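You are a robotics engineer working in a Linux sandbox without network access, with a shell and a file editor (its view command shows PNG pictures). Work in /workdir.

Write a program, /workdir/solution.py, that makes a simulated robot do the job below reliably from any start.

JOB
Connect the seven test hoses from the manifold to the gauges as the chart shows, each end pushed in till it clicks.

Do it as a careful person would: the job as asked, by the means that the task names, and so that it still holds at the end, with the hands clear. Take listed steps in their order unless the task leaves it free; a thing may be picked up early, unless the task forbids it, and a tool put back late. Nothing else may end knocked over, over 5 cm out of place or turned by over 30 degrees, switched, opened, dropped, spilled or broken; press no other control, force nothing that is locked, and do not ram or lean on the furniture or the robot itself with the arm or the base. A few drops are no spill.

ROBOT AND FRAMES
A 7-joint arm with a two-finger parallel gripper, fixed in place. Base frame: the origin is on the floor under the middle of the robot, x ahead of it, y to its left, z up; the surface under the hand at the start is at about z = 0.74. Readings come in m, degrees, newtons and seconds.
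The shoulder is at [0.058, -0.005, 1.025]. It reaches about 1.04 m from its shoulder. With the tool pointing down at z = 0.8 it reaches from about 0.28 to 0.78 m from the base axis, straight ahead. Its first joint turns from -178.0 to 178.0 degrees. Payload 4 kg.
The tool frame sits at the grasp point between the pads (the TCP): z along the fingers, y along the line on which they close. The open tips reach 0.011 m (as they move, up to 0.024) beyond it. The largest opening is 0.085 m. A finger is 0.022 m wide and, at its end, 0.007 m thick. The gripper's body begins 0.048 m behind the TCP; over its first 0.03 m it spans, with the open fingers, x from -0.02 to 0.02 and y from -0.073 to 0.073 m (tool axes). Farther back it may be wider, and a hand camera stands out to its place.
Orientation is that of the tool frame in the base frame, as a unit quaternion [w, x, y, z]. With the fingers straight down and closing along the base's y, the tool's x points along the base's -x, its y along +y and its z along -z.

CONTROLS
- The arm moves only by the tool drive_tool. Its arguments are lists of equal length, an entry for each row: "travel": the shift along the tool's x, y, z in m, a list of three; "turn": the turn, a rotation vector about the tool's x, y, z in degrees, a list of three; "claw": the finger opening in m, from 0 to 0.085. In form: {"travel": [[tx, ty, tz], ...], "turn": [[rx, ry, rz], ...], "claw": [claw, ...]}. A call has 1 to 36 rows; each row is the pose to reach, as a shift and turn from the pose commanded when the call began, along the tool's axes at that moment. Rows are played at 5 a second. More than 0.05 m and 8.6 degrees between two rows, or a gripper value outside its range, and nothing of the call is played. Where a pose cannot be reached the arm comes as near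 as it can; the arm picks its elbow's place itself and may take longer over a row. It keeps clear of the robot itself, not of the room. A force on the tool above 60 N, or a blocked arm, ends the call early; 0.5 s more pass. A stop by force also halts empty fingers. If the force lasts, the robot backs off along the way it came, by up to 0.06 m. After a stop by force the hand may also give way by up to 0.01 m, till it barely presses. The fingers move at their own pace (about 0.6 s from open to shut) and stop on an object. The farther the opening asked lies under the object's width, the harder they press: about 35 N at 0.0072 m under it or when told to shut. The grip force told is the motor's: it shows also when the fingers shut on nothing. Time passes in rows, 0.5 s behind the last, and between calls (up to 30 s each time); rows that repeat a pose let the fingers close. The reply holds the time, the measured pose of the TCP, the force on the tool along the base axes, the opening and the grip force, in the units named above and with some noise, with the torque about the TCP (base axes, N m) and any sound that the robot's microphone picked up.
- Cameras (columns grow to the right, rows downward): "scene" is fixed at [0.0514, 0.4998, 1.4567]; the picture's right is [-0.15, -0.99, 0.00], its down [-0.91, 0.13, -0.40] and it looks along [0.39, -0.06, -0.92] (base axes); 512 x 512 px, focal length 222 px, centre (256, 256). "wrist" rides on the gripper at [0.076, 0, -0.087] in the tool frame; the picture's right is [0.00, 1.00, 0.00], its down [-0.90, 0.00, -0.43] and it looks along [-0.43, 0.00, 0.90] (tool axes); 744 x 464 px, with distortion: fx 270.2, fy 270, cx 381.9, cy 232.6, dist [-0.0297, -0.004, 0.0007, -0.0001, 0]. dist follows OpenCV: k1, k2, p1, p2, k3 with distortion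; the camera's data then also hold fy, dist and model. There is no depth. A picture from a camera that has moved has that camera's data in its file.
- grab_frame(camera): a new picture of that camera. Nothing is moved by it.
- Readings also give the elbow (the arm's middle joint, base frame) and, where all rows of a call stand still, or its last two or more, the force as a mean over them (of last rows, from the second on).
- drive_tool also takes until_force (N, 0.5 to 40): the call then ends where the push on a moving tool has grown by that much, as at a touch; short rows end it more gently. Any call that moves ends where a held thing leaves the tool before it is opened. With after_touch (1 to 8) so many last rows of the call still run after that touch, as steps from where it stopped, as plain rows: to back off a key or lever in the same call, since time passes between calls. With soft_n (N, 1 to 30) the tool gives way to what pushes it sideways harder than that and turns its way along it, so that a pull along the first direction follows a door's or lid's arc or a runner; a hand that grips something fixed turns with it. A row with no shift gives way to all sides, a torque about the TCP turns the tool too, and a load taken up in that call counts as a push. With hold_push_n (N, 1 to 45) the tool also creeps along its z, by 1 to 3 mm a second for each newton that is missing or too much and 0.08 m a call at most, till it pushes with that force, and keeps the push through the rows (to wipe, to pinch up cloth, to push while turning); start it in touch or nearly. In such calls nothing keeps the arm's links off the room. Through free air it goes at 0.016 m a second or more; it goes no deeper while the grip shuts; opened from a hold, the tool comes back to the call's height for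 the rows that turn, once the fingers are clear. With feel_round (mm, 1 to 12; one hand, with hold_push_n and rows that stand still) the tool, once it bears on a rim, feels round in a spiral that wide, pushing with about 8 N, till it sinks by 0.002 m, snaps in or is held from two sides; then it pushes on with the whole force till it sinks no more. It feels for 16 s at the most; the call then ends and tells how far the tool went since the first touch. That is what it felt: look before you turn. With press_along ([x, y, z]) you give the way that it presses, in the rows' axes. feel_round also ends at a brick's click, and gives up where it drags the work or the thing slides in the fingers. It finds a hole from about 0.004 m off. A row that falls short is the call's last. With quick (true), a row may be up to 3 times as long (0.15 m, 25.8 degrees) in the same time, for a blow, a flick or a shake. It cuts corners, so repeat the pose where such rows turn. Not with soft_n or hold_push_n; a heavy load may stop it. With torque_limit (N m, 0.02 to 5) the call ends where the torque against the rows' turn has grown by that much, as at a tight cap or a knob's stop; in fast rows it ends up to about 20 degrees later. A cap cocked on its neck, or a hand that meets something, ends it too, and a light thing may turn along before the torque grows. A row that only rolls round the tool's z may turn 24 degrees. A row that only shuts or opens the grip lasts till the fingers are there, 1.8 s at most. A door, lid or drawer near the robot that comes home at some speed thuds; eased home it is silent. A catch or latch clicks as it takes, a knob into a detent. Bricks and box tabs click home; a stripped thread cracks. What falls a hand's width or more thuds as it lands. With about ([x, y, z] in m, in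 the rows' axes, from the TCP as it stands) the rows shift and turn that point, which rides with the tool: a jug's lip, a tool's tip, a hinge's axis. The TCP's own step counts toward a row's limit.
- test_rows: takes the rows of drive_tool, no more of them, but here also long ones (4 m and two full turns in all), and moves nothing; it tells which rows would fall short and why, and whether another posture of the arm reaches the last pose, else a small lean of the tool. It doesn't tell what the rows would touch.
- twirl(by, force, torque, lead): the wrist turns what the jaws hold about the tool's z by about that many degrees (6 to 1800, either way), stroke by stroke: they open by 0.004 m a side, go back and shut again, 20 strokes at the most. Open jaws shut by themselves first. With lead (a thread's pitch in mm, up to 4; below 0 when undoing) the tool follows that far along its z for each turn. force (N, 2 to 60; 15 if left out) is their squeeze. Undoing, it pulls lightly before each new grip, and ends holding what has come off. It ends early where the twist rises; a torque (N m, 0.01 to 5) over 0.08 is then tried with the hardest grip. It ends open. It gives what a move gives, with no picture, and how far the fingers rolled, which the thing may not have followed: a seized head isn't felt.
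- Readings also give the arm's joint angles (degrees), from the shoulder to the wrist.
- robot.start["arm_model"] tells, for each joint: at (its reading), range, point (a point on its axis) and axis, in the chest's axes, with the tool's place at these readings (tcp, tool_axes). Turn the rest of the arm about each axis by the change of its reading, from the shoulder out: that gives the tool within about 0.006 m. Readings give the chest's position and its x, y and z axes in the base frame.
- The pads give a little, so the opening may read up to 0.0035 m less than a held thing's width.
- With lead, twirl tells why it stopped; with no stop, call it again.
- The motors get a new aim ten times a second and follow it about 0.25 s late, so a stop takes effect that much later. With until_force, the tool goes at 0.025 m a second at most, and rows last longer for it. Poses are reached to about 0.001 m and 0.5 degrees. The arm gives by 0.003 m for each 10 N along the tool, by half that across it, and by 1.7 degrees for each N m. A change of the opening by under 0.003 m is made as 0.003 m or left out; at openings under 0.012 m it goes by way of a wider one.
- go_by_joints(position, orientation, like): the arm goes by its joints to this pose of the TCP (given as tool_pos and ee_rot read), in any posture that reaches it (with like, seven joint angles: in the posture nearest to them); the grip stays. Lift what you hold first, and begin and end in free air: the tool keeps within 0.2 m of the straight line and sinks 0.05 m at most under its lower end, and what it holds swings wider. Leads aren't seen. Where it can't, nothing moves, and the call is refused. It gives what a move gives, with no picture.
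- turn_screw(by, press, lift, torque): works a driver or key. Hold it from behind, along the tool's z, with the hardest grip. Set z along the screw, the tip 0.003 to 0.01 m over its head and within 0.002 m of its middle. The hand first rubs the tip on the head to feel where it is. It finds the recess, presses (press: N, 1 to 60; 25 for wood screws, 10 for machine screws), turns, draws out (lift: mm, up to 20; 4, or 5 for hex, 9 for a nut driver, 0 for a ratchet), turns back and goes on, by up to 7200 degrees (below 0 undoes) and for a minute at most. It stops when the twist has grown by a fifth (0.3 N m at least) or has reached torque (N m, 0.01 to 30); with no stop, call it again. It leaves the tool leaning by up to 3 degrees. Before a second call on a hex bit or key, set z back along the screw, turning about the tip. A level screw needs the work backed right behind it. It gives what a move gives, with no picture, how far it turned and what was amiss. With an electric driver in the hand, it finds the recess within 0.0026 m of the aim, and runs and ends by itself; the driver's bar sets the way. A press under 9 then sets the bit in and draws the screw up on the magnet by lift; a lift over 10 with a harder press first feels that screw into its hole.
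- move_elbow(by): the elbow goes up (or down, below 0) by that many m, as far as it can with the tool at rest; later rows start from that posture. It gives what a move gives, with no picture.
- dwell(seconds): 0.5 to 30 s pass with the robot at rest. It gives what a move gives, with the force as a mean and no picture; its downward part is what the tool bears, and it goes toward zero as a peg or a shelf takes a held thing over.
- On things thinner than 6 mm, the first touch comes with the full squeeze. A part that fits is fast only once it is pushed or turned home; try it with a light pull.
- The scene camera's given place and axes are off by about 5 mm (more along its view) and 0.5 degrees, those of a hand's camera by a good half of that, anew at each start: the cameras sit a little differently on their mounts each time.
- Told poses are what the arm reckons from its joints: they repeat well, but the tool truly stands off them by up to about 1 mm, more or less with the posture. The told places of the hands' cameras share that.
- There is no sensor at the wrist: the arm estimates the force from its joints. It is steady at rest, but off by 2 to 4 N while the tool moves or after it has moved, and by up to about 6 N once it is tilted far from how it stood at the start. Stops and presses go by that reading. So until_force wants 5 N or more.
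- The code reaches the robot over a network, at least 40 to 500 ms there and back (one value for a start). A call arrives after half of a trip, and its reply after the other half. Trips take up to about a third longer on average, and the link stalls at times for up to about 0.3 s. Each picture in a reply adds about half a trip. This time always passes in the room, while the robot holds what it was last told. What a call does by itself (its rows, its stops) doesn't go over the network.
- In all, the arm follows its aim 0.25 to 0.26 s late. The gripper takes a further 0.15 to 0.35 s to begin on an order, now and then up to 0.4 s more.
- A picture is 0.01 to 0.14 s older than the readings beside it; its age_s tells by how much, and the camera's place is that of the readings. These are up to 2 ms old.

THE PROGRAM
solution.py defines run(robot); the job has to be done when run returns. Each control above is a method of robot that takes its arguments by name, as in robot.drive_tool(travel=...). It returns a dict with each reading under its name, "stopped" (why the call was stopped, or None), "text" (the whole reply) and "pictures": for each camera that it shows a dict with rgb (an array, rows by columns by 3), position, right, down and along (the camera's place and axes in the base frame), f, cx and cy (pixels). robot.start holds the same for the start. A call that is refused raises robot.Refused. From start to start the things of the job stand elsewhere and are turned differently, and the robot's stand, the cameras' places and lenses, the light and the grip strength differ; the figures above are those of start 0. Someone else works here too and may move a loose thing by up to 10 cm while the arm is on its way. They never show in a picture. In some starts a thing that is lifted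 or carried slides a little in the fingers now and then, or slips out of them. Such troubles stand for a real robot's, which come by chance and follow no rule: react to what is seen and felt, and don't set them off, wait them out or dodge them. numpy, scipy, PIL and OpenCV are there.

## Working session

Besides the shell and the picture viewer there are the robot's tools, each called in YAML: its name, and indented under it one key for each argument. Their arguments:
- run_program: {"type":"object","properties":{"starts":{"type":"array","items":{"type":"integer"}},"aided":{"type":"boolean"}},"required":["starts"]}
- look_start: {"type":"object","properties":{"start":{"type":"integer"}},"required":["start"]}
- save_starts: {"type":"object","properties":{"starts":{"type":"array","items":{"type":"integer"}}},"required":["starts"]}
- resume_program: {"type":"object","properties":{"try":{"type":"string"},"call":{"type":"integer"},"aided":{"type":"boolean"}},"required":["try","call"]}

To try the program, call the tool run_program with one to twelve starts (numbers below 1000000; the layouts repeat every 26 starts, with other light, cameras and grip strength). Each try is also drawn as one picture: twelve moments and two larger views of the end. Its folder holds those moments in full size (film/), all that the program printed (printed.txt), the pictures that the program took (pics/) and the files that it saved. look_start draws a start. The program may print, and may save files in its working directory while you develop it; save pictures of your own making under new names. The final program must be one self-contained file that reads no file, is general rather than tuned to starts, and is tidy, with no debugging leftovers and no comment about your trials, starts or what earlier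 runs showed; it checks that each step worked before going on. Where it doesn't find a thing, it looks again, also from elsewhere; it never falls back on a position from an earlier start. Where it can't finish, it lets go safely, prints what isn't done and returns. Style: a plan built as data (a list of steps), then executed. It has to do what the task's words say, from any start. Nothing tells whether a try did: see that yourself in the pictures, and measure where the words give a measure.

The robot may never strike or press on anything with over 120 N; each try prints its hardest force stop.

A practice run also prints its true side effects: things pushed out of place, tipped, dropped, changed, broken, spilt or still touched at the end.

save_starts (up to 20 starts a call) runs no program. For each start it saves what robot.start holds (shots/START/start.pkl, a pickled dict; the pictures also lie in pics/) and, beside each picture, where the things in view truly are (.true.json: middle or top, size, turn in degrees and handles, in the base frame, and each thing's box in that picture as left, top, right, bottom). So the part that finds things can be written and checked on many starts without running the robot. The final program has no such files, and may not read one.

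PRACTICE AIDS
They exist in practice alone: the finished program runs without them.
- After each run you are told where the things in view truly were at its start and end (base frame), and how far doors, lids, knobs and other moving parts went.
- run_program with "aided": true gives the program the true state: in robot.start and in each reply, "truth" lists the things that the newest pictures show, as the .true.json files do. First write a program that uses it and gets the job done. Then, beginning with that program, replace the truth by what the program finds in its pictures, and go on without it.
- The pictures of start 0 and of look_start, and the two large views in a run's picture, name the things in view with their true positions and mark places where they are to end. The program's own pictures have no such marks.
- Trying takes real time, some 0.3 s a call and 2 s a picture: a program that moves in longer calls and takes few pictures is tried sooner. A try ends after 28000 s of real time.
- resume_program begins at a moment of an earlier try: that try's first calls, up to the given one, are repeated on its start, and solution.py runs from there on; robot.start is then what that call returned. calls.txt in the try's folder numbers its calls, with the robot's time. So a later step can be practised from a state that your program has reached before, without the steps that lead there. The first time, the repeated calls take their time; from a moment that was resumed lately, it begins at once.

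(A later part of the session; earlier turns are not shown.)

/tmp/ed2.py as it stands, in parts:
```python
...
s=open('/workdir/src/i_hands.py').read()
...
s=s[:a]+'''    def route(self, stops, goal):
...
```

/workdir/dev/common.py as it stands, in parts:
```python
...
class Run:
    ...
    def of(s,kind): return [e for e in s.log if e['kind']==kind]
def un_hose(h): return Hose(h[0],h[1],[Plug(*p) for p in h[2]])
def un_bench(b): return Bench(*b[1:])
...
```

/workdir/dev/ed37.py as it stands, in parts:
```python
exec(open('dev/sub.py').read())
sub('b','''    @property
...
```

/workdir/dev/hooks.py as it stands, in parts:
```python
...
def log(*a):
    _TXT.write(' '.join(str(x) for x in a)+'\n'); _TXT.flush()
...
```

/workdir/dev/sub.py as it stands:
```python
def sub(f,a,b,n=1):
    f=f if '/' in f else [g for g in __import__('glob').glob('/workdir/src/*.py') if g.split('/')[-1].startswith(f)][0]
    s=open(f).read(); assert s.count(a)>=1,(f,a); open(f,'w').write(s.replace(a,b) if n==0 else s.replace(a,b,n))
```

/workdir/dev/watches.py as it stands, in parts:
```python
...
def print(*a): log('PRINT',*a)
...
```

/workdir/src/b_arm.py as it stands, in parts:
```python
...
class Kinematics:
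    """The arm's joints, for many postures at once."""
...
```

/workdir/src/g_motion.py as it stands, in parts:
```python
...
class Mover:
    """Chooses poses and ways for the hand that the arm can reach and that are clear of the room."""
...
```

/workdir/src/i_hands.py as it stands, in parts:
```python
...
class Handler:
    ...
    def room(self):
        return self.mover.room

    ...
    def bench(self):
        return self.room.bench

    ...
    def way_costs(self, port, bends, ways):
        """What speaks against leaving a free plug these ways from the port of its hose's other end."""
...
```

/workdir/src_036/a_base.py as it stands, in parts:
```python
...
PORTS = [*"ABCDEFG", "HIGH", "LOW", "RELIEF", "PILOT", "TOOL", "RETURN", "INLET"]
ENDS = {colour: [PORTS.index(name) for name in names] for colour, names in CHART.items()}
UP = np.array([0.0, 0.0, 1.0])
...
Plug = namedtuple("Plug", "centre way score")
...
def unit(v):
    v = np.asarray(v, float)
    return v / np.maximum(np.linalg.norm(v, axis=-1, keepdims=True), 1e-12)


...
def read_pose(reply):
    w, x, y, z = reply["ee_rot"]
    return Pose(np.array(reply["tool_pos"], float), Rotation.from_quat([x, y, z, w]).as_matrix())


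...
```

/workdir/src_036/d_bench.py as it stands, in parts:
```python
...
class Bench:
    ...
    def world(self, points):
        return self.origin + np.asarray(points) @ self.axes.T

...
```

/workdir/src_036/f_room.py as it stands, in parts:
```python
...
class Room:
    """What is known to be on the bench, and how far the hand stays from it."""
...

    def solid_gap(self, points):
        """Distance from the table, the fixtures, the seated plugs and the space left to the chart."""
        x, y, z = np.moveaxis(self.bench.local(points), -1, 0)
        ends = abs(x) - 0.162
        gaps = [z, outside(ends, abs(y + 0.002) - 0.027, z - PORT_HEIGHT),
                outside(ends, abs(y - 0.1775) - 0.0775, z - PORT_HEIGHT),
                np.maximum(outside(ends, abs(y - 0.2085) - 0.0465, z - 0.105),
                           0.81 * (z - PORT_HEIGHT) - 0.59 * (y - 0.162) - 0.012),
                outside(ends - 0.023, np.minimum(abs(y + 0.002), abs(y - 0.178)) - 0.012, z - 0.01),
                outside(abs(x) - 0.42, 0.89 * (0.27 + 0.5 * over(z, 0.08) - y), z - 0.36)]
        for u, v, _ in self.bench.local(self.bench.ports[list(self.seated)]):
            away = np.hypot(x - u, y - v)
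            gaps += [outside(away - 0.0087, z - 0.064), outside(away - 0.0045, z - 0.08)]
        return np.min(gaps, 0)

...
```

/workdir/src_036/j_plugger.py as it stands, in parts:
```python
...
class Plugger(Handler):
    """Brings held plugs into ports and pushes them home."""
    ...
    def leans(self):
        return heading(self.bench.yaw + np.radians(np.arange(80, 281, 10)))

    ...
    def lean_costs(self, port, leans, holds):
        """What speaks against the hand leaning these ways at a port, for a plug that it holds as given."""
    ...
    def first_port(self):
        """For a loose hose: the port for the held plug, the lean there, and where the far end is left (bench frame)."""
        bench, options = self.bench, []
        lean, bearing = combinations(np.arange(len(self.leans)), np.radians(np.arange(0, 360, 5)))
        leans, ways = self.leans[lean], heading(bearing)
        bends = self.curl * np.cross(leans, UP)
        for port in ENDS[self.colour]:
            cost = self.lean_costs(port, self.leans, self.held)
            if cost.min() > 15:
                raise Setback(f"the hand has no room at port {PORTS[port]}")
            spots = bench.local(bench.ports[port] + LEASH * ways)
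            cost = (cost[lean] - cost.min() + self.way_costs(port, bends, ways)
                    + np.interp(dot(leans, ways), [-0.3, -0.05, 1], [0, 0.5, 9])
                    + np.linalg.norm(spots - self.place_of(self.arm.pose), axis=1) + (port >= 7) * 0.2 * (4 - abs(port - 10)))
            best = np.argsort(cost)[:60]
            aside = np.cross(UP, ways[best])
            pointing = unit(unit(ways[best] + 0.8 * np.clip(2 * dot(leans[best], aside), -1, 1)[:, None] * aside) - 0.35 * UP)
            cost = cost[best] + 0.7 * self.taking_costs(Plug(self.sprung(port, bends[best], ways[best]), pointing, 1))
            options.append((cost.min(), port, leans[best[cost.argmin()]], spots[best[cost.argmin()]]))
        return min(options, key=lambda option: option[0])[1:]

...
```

```bash
cd /workdir && cat dev/v_flop.py; cat dev/t_pp.py; grep -h "first_port" runs/036_start*/log.txt | head -20
```

```text
exec(open('/workdir/dev/common.py').read())
import re
ims=[];n=0
for d in sorted(glob.glob('/workdir/runs/03[46]_start*')):
    R=Run(d.split('/')[-1]); first={}; col=None; done={}
    for l in open(d+'/log.txt'):
        m=re.match(r'===== \d+ t=\d+ .* the (\w+) hose',l)
        if m: col=m[1]
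        m=re.match(r'< \d+ plug_grasp \S+ cost \S+ \((\S+) (\S+) \S+\) az(\S+) el(\S+) \S+ tilt (\S+) roll (\S+)',l)
        if m: pk=m.groups()
        m=re.match(r'< \d+ pick \S+ o \S+ curl (\S+)',l)
        if m: curl=m[1]
        m=re.match(r'< \d+ first_port \S+ (\w+) lean (\S+) land \((\S+) (\S+)',l)
        if m: first[col]=(m[1],m[2],curl,m[3],m[4]); second=None
        m=re.match(r'< \d+ lean_toward \S+ (\w+) lean (\S+)',l)
        if m: second=(m[1],m[2],curl,pk)
        m=re.match(r'< (\d+) port_shift',l)
        if m and second and col in sys.argv[1].split(','):
            done[col]=(int(m[1]),first[col],second)
        if 'look at the plugs' in l: col=None
    for c,(call,f,s) in done.items():
        n+=1; print(n,d[-11:].strip('/'),c,'%s lean %s curl %s land (%s,%s)'%f,'|',s[0],'lean',s[1],'curl',s[2],'pick (%s,%s) az%s el%s roll %s'%(s[3][0],s[3][1],s[3][2],s[3][3],s[3][5]))
        im=cv2.resize(u8(R.pic(call))[20:464,130:630][::-1,::-1],None,fx=0.5,fy=0.5,interpolation=cv2.INTER_AREA); cv2.putText(im,str(n),(3,18),0,0.7,(255,0,255),2); ims.append(im)
save('m',grid(ims,7))
exec(open('/workdir/dev/common.py').read())
n,a,z,col=sys.argv[1:5]; R=Run(n); b=un_bench(R.of('state')[-1]['state']['bench'])
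for m in R.of('move'):
    if int(a)<=m['call']<=int(z):
        T=[(b.local(np.array(p))*1000,t) for nm,p,t in m['truth'] if nm==col+' hose plug' and np.linalg.norm(p-m['pose'][0])<0.07]
        print(m['call'],(b.local(m['pose'][0])*1000).round(1),(np.array(m['F'])@b.axes).round(0),m['o'],*['%s t%s'%(p.round(1),t) for p,t in T])
< 42 first_port 1.5s E lean -150 land (253 -55 42)
< 123 first_port 1.2s G lean 10 land (-51 -108 42)
< 230 first_port 1.2s C lean -140 land (150 -90 42)
< 450 first_port 1.2s F lean -140 land (292 -73 42)
< 686 first_port 1.1s F lean -150 land (276 108 42)
< 794 first_port 1.1s F lean -150 land (298 -55 42)
< 887 first_port 1.0s F lean -150 land (285 -90 42)
< 42 first_port 1.2s G lean -150 land (347 37 42)
< 142 first_port 1.1s C lean -20 land (-259 -19 42)
< 228 first_port 1.3s F lean -140 land (298 -56 42)
< 314 first_port 1.1s A lean -110 land (-311 123 42)
< 412 first_port 1.3s E lean -130 land (247 -74 42)
< 494 first_port 1.2s D lean -120 land (202 -74 42)
< 579 first_port 1.0s B lean -110 land (-266 123 42)
< 612 first_port 1.1s B lean -110 land (-266 123 42)
< 50 first_port 1.1s G lean -170 land (350 1 42)
< 154 first_port 1.0s C lean -30 land (-260 -1 42)
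< 267 first_port 1.4s F lean -140 land (298 56 42)
< 381 first_port 1.1s A lean 180 land (60 -90 42)
< 520 first_port 1.2s E lean -130 land (247 -73 42)
```

```bash
cd /workdir && cat > dev/ed37b.py <<'EOF'
exec(open('dev/sub.py').read())
sub('f','''    def solid_gap(self, points):''','''    def flop_costs(self, colour, port, bends):
        """What speaks against a hose bending these ways out of its first port: its arch falls the other way, onto free ports."""
        ports = self.bench.ports
        chord = unit(ports[sum(ENDS[colour]) - port] - ports[port])
        free = [ports[gauge] - ports[port] for name, (_, gauge) in ENDS.items() if name != colour and gauge not in self.seated]
        return sum((3 + 2 * side @ self.bench.ey) * np.clip(0.2 - bends @ (side + 0.4 * chord), 0, 1)
                   for side in np.outer([-1, 1], np.cross(UP, chord)) if any(way @ side > 0 for way in free))

    def solid_gap(self, points):''')
sub('j','''self.way_costs(port, bends, ways)
                    + np.interp''','''self.way_costs(port, bends, ways) + self.room.flop_costs(self.colour, port, bends)
                    + np.interp''')
EOF
python3 dev/ed37b.py && cat > dev/t_first.py <<'EOF'
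exec(open('/workdir/dev/common.py').read())
import types
def rebuild(R,s):
    st=[e for e in R.log if e['kind']=='origin'][0]['data'][0]
    arm=types.SimpleNamespace(joints=Kinematics(st),pose=read_pose(s['reply']),opening=s['reply']['opening'],posture=np.radians(s['reply']['joint angles']))
    mv=Mover.__new__(Mover); mv.arm=arm; mv.random=np.random.default_rng(0); room=mv.room=Room(un_bench(s['bench']))
    room.hoses={c:un_hose(h) for c,h in s['hoses'].items()}; room.seated=dict(s['seated']); room.bends=dict(s['bends'])
    h=Plugger(mv); h.colour=s['colour']; h.held=s['held'] and Plug(*s['held']); h.curl=s['curl']; h.along=s['along']
    return h
if __name__=='__main__':
  fc=Room.flop_costs; tot=[]
  for d in sorted(glob.glob('/workdir/runs/'+sys.argv[1])):
    R=Run(d.split('/')[-1])
    for e in R.of('state'):
        if e['at']!='first_port': continue
        h=rebuild(R,e['state']); out=[]
        for f in (lambda *a:0,fc):
            Room.flop_costs=f
            try: port,lean,land=h.first_port()
            except Setback: continue
            Room.flop_costs=fc
            bends=h.curl*np.cross(lean,UP); w=lean@h.bench.axes
            lc=h.lean_costs(port,h.leans,h.held); lc=lc[np.argmax(h.leans@lean)]-lc.min()
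            way=unit((h.bench.world(land)-h.bench.ports[port])*[1,1,0])
            wc=h.way_costs(port,bends[None],way[None])[0]
            fl=float(h.room.flop_costs(h.colour,port,bends))
            out.append('%-6s lean %4.0f land (%4.0f %4.0f) lc %.1f wc %.1f dot %4.1f flop %.1f'%(PORTS[port],np.degrees(np.arctan2(w[1],w[0])),land[0]*1000,land[1]*1000,lc,wc,lean@way,fl)); tot.append(fl)
        if out and 'flop 0.0' not in out[0]: print(d[-7:],'%4d %-6s c%4.1f'%(e['call'],h.colour,h.curl),' => '.join(out),flush=True)
  tot=np.array(tot).reshape(-1,2); print(len(tot),(tot>0.5).sum(0),(tot>1.5).sum(0))
EOF
export OMP_NUM_THREADS=1 OPENBLAS_NUM_THREADS=1; (python3 dev/t_first.py '036_start[23]*' > /tmp/f1.txt & python3 dev/t_first.py '036_start4*' > /tmp/f2.txt; wait); cat /tmp/f1.txt /tmp/f2.txt
```

```text
start28   42 white  c-1.0 E      lean -150 land ( 253  -55) lc 0.0 wc 0.6 dot -0.7 flop 4.1 => E      lean   10 land (-141 -108) lc 0.0 wc 1.6 dot -0.9 flop 0.0
start28  230 yellow c-1.0 C      lean -140 land ( 150  -90) lc 0.0 wc 0.8 dot -0.4 flop 4.1 => C      lean  -30 land (-253  -56) lc 2.0 wc 1.6 dot -0.7 flop 0.0
start28  450 orange c-0.3 F      lean -140 land ( 292  -73) lc 0.7 wc 0.3 dot -0.5 flop 0.6 => F      lean -140 land ( 292  -73) lc 0.7 wc 0.3 dot -0.5 flop 0.6
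start28  686 orange c-1.0 F      lean -150 land ( 276  108) lc 1.0 wc 0.8 dot -1.0 flop 1.0 => F      lean -150 land ( 276  108) lc 1.0 wc 0.8 dot -1.0 flop 1.0
start28  794 orange c-1.0 F      lean -150 land ( 298  -55) lc 0.3 wc 2.0 dot -0.7 flop 1.0 => F      lean -150 land ( 298  -55) lc 0.3 wc 2.0 dot -0.7 flop 1.0
start31  142 yellow c 0.1 C      lean  -20 land (-259  -19) lc 0.0 wc 1.1 dot -0.9 flop 1.4 => C      lean  -30 land (-259  -19) lc 0.0 wc 1.1 dot -0.8 flop 1.4
start31  228 orange c-1.0 F      lean -140 land ( 298  -56) lc 0.0 wc 0.8 dot -0.6 flop 3.4 => F      lean -140 land ( 298  -56) lc 0.0 wc 0.8 dot -0.6 flop 3.4
start31  314 red    c 0.4 A      lean -110 land (-311  123) lc 0.3 wc 0.5 dot -0.3 flop 1.2 => A      lean  170 land (  60  -91) lc 0.0 wc 0.9 dot -1.0 flop 0.4
start31  412 white  c-0.5 E      lean -130 land ( 247  -74) lc 0.0 wc 0.2 dot -0.3 flop 2.9 => E      lean -130 land ( 247  -74) lc 0.0 wc 0.2 dot -0.3 flop 2.9
start31  494 green  c-1.0 D      lean -120 land ( 202  -74) lc 0.0 wc 0.2 dot -0.2 flop 1.8 => D      lean -120 land ( 202  -74) lc 0.0 wc 0.2 dot -0.2 flop 1.8
start34  154 yellow c 1.0 C      lean  -30 land (-260   -1) lc 0.0 wc 1.3 dot -0.9 flop 3.8 => C      lean  170 land ( 141 -107) lc 0.0 wc 2.2 dot -0.9 flop 0.5
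start34  267 orange c-1.0 F      lean -140 land ( 298   56) lc 0.0 wc 1.7 dot -0.9 flop 3.4 => PILOT  lean -170 land (  38  -82) lc 0.0 wc 2.0 dot -0.0 flop 1.1
start34  381 red    c-0.8 A      lean  180 land (  60  -90) lc 0.0 wc 0.7 dot -0.9 flop 3.8 => A      lean  -30 land (-347   37) lc 1.8 wc 0.9 dot -0.9 flop 0.0
start34  520 white  c-1.0 E      lean -130 land ( 247  -73) lc 0.0 wc 0.1 dot -0.3 flop 4.1 => E      lean -130 land ( 247  -73) lc 0.0 wc 0.1 dot -0.3 flop 4.1
start34  643 green  c-1.0 D      lean -120 land ( 195  -90) lc 0.0 wc 0.4 dot -0.1 flop 1.8 => D      lean -120 land ( 195  -90) lc 0.0 wc 0.4 dot -0.1 flop 1.8
start35   42 white  c 1.0 INLET  lean  170 land ( 330   39) lc 0.0 wc 0.6 dot -1.0 flop 0.6 => INLET  lean -180 land ( 330   39) lc 0.0 wc 0.7 dot -0.9 flop 0.0
start35  294 black  c-0.4 G      lean  -60 land ( 311  123) lc 0.3 wc 0.6 dot -0.1 flop 1.4 => G      lean   10 land ( -60  -91) lc 0.0 wc 0.8 dot -1.0 flop 0.2
start35  437 yellow c-1.0 TOOL   lean -130 land ( 257  167) lc 0.2 wc 1.6 dot -0.8 flop 4.1 => C      lean  -30 land (-231 -107) lc 1.2 wc 1.8 dot -0.5 flop 0.0
start35  524 orange c-1.0 F      lean  -60 land ( 266  123) lc 0.0 wc 1.5 dot -0.1 flop 1.9 => F      lean  -60 land ( 266  123) lc 0.0 wc 1.5 dot -0.1 flop 1.9
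start35  648 red    c 1.0 A      lean  -20 land (-343  -56) lc 0.8 wc 0.1 dot -0.8 flop 3.5 => A      lean -110 land (-311  123) lc 0.2 wc 1.1 dot -0.3 flop 0.0
start37   42 white  c 1.0 E      lean  -40 land (-157  -74) lc 0.0 wc 0.5 dot -0.5 flop 2.1 => E      lean  170 land ( 259  -18) lc 0.0 wc 1.4 dot -1.0 flop 0.0
start37  369 yellow c 0.2 C      lean  170 land ( 150  -90) lc 0.0 wc 1.5 dot -1.0 flop 0.1 => C      lean  170 land ( 150  -90) lc 0.0 wc 1.5 dot -1.0 flop 0.1
start37  550 orange c-1.0 F      lean -110 land ( 298  -55) lc 1.4 wc 1.5 dot -0.1 flop 1.9 => F      lean -110 land ( 298  -55) lc 1.4 wc 1.5 dot -0.1 flop 1.9
start37  690 red    c 1.0 A      lean  -30 land (-330   90) lc 0.6 wc 1.3 dot -1.0 flop 2.8 => A      lean -140 land (  51 -107) lc 0.0 wc 1.9 dot -0.3 flop 0.0
start37  785 green  c-1.0 D      lean -130 land ( 202  -73) lc 0.0 wc 1.7 dot -0.3 flop 1.6 => D      lean -140 land ( 202  -73) lc 0.1 wc 1.8 dot -0.5 flop 1.3
start38  859 black  c 1.0 G      lean  -50 land ( -67  -74) lc 0.0 wc 0.4 dot -0.3 flop 3.7 => G      lean -160 land ( 343  -55) lc 0.0 wc 1.6 dot -0.8 flop 0.0
start38 1030 white  c 1.0 E      lean  -50 land (-157  -74) lc 0.8 wc 0.4 dot -0.3 flop 1.3 => E      lean  -60 land (-157  -74) lc 1.0 wc 0.3 dot -0.2 flop 0.6
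start38 1120 orange c-0.8 F      lean  -60 land (-105  -91) lc 0.0 wc 1.1 dot -0.1 flop 1.9 => F      lean  -60 land (-105  -91) lc 0.0 wc 1.1 dot -0.1 flop 1.9
start38 1248 red    c 0.9 A      lean  -30 land (-337  -74) lc 0.0 wc 0.3 dot -0.6 flop 3.5 => A      lean  -40 land (-337  -74) lc 0.0 wc 0.3 dot -0.5 flop 3.2
start38 1359 green  c 0.4 D      lean -130 land ( 186 -107) lc 0.0 wc 2.8 dot -0.2 flop 0.6 => D      lean -140 land ( 186 -107) lc 0.0 wc 2.8 dot -0.3 flop 0.3
42 [29 16] [20  9]
start41   42 white  c-1.0 E      lean -130 land ( 260    0) lc 0.0 wc 0.1 dot -0.6 flop 4.1 => E      lean   10 land (-141 -108) lc 0.0 wc 1.7 dot -0.9 flop 0.0
start41   54 white  c-1.0 E      lean -130 land ( 260    0) lc 0.0 wc 0.1 dot -0.6 flop 4.1 => E      lean   10 land (-141 -108) lc 0.0 wc 1.7 dot -0.9 flop 0.0
start41  333 yellow c 0.8 C      lean  -50 land (-260   -0) lc 0.7 wc 1.2 dot -0.6 flop 1.2 => C      lean  -70 land (-259   18) lc 1.0 wc 1.2 dot -0.4 flop 0.0
start41  461 orange c-1.0 F      lean -130 land ( 298  -55) lc 1.0 wc 0.2 dot -0.4 flop 1.6 => F      lean -130 land ( 298  -55) lc 1.0 wc 0.2 dot -0.4 flop 1.6
start41  601 red    c 1.0 A      lean  -20 land (-343  -56) lc 0.5 wc 1.2 dot -0.8 flop 3.5 => A      lean -120 land (  60  -91) lc 0.0 wc 1.4 dot -0.1 flop 0.0
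start41  715 green  c-1.0 D      lean -120 land ( 202  -73) lc 0.3 wc 0.2 dot -0.2 flop 1.8 => D      lean -120 land ( 202  -73) lc 0.3 wc 0.2 dot -0.2 flop 1.8
start43   42 white  c 0.8 E      lean  -20 land (-149  -92) lc 0.0 wc 0.7 dot -0.7 flop 3.0 => E      lean -170 land ( 257   39) lc 0.0 wc 1.2 dot -1.0 flop 0.0
start43  131 black  c 1.0 G      lean   -0 land ( -67  -75) lc 0.0 wc 0.7 dot -0.9 flop 0.6 => G      lean  -20 land ( -59  -92) lc 0.0 wc 0.7 dot -0.7 flop 0.0
start43  284 yellow c-1.0 C      lean -150 land ( 150  -90) lc 0.0 wc 0.6 dot -0.6 flop 4.1 => C      lean -150 land ( 150  -90) lc 0.0 wc 0.6 dot -0.6 flop 4.1
start43  523 orange c-1.0 F      lean -120 land ( 285  -90) lc 0.5 wc 0.8 dot -0.1 flop 1.8 => F      lean -120 land ( 285  -90) lc 0.5 wc 0.8 dot -0.1 flop 1.8
start43  632 red    c-1.0 A      lean -130 land (  60  -90) lc 0.0 wc 0.6 dot -0.3 flop 4.1 => A      lean -130 land (  60  -90) lc 0.0 wc 0.6 dot -0.3 flop 4.1
start44   94 red    c-0.9 A      lean -140 land (  67  -74) lc 0.0 wc 0.5 dot -0.5 flop 4.1 => A      lean  -30 land (-347  -37) lc 0.0 wc 1.4 dot -0.8 flop 0.0
start44  204 green  c 1.0 D      lean  -20 land (-202  -73) lc 0.0 wc 0.8 dot -0.8 flop 4.1 => D      lean -140 land ( 186 -108) lc 0.0 wc 1.8 dot -0.3 flop 0.0
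start44  290 orange c-0.1 F      lean   10 land (-105  -91) lc 0.0 wc 0.9 dot -1.0 flop 0.8 => F      lean   10 land (-105  -91) lc 0.0 wc 0.9 dot -1.0 flop 0.8
start44  414 yellow c 0.6 C      lean -120 land ( 150  -91) lc 0.0 wc 1.2 dot -0.1 flop 1.6 => C      lean -120 land ( 150  -91) lc 0.0 wc 1.2 dot -0.1 flop 1.6
start44  506 black  c 1.0 G      lean   -0 land ( -60  -91) lc 0.0 wc 0.8 dot -0.9 flop 3.9 => G      lean -150 land ( 343  -56) lc 3.9 wc 0.5 dot -0.7 flop 0.0
start44  702 white  c-1.0 E      lean -130 land ( 253  -56) lc 0.2 wc 1.5 dot -0.4 flop 4.1 => E      lean  -50 land (-150  -91) lc 0.1 wc 3.0 dot -0.3 flop 0.3
start45   42 white  c 1.0 E      lean  -30 land (-157  -73) lc 0.0 wc 0.6 dot -0.6 flop 2.8 => E      lean  170 land ( 240  -91) lc 0.0 wc 1.0 dot -1.0 flop 0.0
start45  254 yellow c 1.0 C      lean  -30 land (-253  -55) lc 1.4 wc 0.7 dot -0.7 flop 2.8 => C      lean -130 land ( 150  -91) lc 0.0 wc 1.5 dot -0.3 flop 0.0
start45  370 orange c-1.0 F      lean -120 land ( 298  -56) lc 0.0 wc 0.6 dot -0.3 flop 1.8 => F      lean -120 land ( 298  -56) lc 0.0 wc 0.6 dot -0.3 flop 1.8
start46   42 white  c-1.0 E      lean -170 land ( 253  -55) lc 0.0 wc 0.7 dot -0.9 flop 4.1 => INLET  lean  180 land ( 210  -72) lc 0.0 wc 0.8 dot -0.3 flop 1.8
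start46 1500 blue   c 1.0 HIGH   lean  -40 land (-347  166) lc 3.2 wc 0.2 dot -0.9 flop 3.1 => B      lean -130 land (-243  151) lc 0.0 wc 2.4 dot -0.1 flop 1.4
start49   42 white  c 1.0 E      lean   10 land (-157  -74) lc 0.0 wc 1.2 dot -1.0 flop 4.1 => E      lean  170 land ( 259  -18) lc 0.0 wc 1.4 dot -1.0 flop 0.0
start49  705 orange c-1.0 F      lean  -60 land (-104  -92) lc 0.0 wc 1.4 dot -0.1 flop 1.9 => PILOT  lean  180 land (  20  -84) lc 0.0 wc 2.3 dot -0.1 flop 0.0
start49  849 red    c 1.0 A      lean  -40 land (-337   73) lc 1.8 wc 0.2 dot -0.9 flop 2.1 => A      lean -110 land (-330   90) lc 0.7 wc 0.5 dot -0.1 flop 0.0
start49  972 green  c-0.5 D      lean -130 land ( 195  -90) lc 0.2 wc 0.7 dot -0.3 flop 1.0 => D      lean -130 land ( 195  -90) lc 0.2 wc 0.7 dot -0.3 flop 1.0
42 [26 11] [22  8]
```

```bash
cd /workdir && cat > dev/t_against.py <<'EOF'
import re,glob,numpy as np
P={**{c:(45*k-135,0) for k,c in enumerate('ABCDEFG')},**{c:(45*k-135,130) for k,c in enumerate('HIGH LOW RELIEF PILOT TOOL RETURN INLET'.split())}}
rows=[]
for d in sorted(glob.glob('/workdir/runs/03[0-6]_start*')):
    cur=None
    try: f=open(d+'/log.txt')
    except: continue
    for l in f:
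        m=re.match(r'< \d+ pick \S+ o \S+ curl (\S+)',l)
        if m: curl=float(m[1])
        m=re.match(r'< (\d+) first_port \S+ (\w+) lean (\S+) land \((\S+) (\S+)',l)
        if m: cur=dict(d=d[-11:],call=m[1],port=m[2],lean=float(m[3]),land=np.array([float(m[4]),float(m[5])]),curl=curl,loc=None)
        if cur and re.search('insert SETBACK|PRINT',l) and cur['loc'] is None: cur=None
        m=re.match(r'< \d+ locate \S+ (\w+) (\d+) pics r\S+ (\((\S+) (\S+) (\S+)\) az(\S+) el(\S+))?',l)
        if m and cur and cur['loc'] is None: cur['loc']=m.groups()
        m=re.match(r'< \d+ plug_grasp \S+ (cost (\S+)|none)',l)
        if m and cur and cur['loc']:
            a=np.radians(cur['lean']); b=cur['curl']*np.array([np.sin(a),-np.cos(a)]); w=cur['land']-P[cur['port']]; w/=np.linalg.norm(w)
            rows.append((b@w,'%s %5s %-6s curl %4.1f lean %4.0f bend az %4.0f land %s found %s cost %s'%(cur['d'],cur['call'],cur['port'],cur['curl'],cur['lean'],np.degrees(np.arctan2(b[1],b[0])),cur['land'],cur['loc'][2],m[2]))); cur=None
rows.sort(); print(len(rows),np.histogram([r[0] for r in rows],np.arange(-1,1.01,0.25))[0])
for a,r in rows:
    if a<-0.15: print('%.2f'%a,r)
EOF
python3 dev/t_against.py
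```

```text
174 [20  5  9  4  8 20 21 87]
-1.00 036_start49  1062 B      curl -1.0 lean  -70 bend az   20 land [-297.  -57.] found (-183.2 14.3 13.8) az-146 el-23 cost 1.5
-1.00 036_start49   705 F      curl -1.0 lean  -60 bend az   30 land [-104.  -92.] found (88.5 -49.3 18.9) az-151 el-39 cost 4.4
-1.00 /034_start6   307 C      curl  1.0 lean -120 bend az  150 land [150. -91.] found (127.8 -63.1 16.9) az-46 el-29 cost 0.4
-1.00 /034_start6   838 B      curl -1.0 lean  -80 bend az   10 land [-298.  -56.] found (-118.0 -58.9 14.5) az-155 el-24 cost 0.5
-1.00 034_start16   782 B      curl -1.0 lean  -80 bend az   10 land [-298.  -56.] found (-155.8 -48.4 8.8) az-173 el-6 cost inf
-1.00 036_start44   926 B      curl -1.0 lean  -70 bend az   20 land [-298.  -55.] found (-244.3 -12.1 7.7) az-145 el-1 cost 2.1
-0.97 034_start17   320 C      curl  1.0 lean -130 bend az  140 land [149. -92.] found None cost None
-0.97 034_start17   773 A      curl  1.0 lean -130 bend az  140 land [ 59. -92.] found (88.0 -98.5 6.0) az-30 el0 cost 0.8
-0.97 036_start34   732 B      curl -1.0 lean -100 bend az  -10 land [-285.   90.] found (-190.3 15.2 23.7) az-166 el-38 cost 0.8
-0.97 /034_start7   709 B      curl -1.0 lean -110 bend az  -20 land [-266.  123.] found (-171.1 64.4 7.7) az161 el-2 cost 2.4
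-0.97 034_start13   731 B      curl -1.0 lean -110 bend az  -20 land [-266.  123.] found (-170.8 54.9 15.5) az160 el-27 cost 2.1
-0.97 034_start10  1007 B      curl -1.0 lean -100 bend az  -10 land [-285.   91.] found (-175.5 39.5 13.0) az170 el-21 cost 2.2
-0.94 /034_start6   537 A      curl  1.0 lean -140 bend az  130 land [  51. -107.] found (-71.2 -40.3 16.4) az-7 el-33 cost inf
-0.90 /034_start6   731 D      curl  0.9 lean -120 bend az  150 land [195. -91.] found (218.0 -93.2 7.4) az-7 el0 cost 0.2
-0.85 036_start45   462 A      curl  0.9 lean -140 bend az  130 land [  51. -108.] found (-25.8 -60.3 20.0) az-80 el-42 cost 1.1
-0.82 034_start16   391 F      curl  1.0 lean -140 bend az  130 land [298. -56.] found (275.7 -120.0 8.5) az-4 el0 cost 0.6
-0.80 036_start38  1120 F      curl -0.8 lean  -60 bend az   30 land [-105.  -91.] found (-11.0 -74.6 17.1) az-110 el-33 cost 0.4
-0.80 036_start43  1085 B      curl  0.8 lean -120 bend az  150 land [105. -90.] found (32.9 -55.0 20.9) az-56 el-38 cost 1.2
-0.77 /034_start6   432 F      curl  1.0 lean -120 bend az  150 land [302.  37.] found (310.7 -41.0 8.8) az17 el1 cost 0.1
-0.75 036_start38  1445 B      curl -0.8 lean  -50 bend az   40 land [-292.  -74.] found (-168.6 -83.7 18.0) az-119 el-35 cost 0.2
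-0.70 /034_start4   432 G      curl  0.7 lean  -50 bend az -140 land [287. 152.] found (209.6 106.7 9.5) az13 el-8 cost 0.8
-0.60 036_start44   414 C      curl  0.6 lean -120 bend az  150 land [150. -91.] found (112.7 -57.4 19.3) az-72 el-43 cost 0.8
-0.58 034_start17   216 G      curl  0.9 lean -120 bend az  150 land [337.  72.] found (320.8 79.7 6.7) az24 el2 cost 0.2
-0.58 036_start43   961 D      curl  0.6 lean -130 bend az  140 land [195. -90.] found (113.1 -59.0 14.6) az-6 el-10 cost 1.7
-0.58 036_start49   373 C      curl -1.0 lean  -40 bend az   50 land [-259.   18.] found (-263.4 -1.9 13.6) az-158 el-12 cost 1.6
-0.39 036_start38  1359 D      curl  0.4 lean -130 bend az  140 land [ 186. -107.] found (118.0 -59.7 18.8) az-75 el-41 cost 0.4
-0.36 034_start24   699 A      curl  0.4 lean -140 bend az  130 land [ 60. -91.] found (79.9 -94.5 7.4) az-5 el0 cost 0.0
-0.34 036_start28   123 G      curl -1.0 lean   10 bend az  100 land [ -51. -108.] found (13.7 -141.3 6.8) az-161 el-1 cost 0.7
-0.34 036_start31    42 G      curl  1.0 lean -150 bend az  120 land [347.  37.] found (256.9 52.8 9.5) az-5 el-6 cost 1.0
-0.34 036_start46   216 C      curl  1.0 lean  170 bend az   80 land [ 142. -107.] found (136.3 -98.1 10.8) az-50 el-16 cost 1.1
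-0.26 /033_start9    42 INLET  curl  1.0 lean  170 bend az   80 land [330.  39.] found (277.1 82.0 7.9) az-52 el-1 cost 1.2
-0.26 036_start35    42 INLET  curl  1.0 lean  170 bend az   80 land [330.  39.] found (321.2 71.6 8.2) az-45 el0 cost 0.2
-0.26 033_start10    42 E      curl  1.0 lean -150 bend az  120 land [253.  56.] found (142.1 46.5 7.3) az-9 el-3 cost inf
-0.26 034_start10    42 E      curl  1.0 lean -150 bend az  120 land [253.  56.] found (146.2 58.0 9.0) az-6 el-5 cost 2.4
-0.18 034_start17   441 C      curl  0.2 lean -140 bend az  130 land [149. -92.] found (124.4 -72.1 8.2) az-11 el0 cost 1.6
-0.17 036_start34    50 G      curl  1.0 lean -170 bend az  100 land [350.   1.] found (337.4 -24.5 8.2) az11 el2 cost 0.3
```

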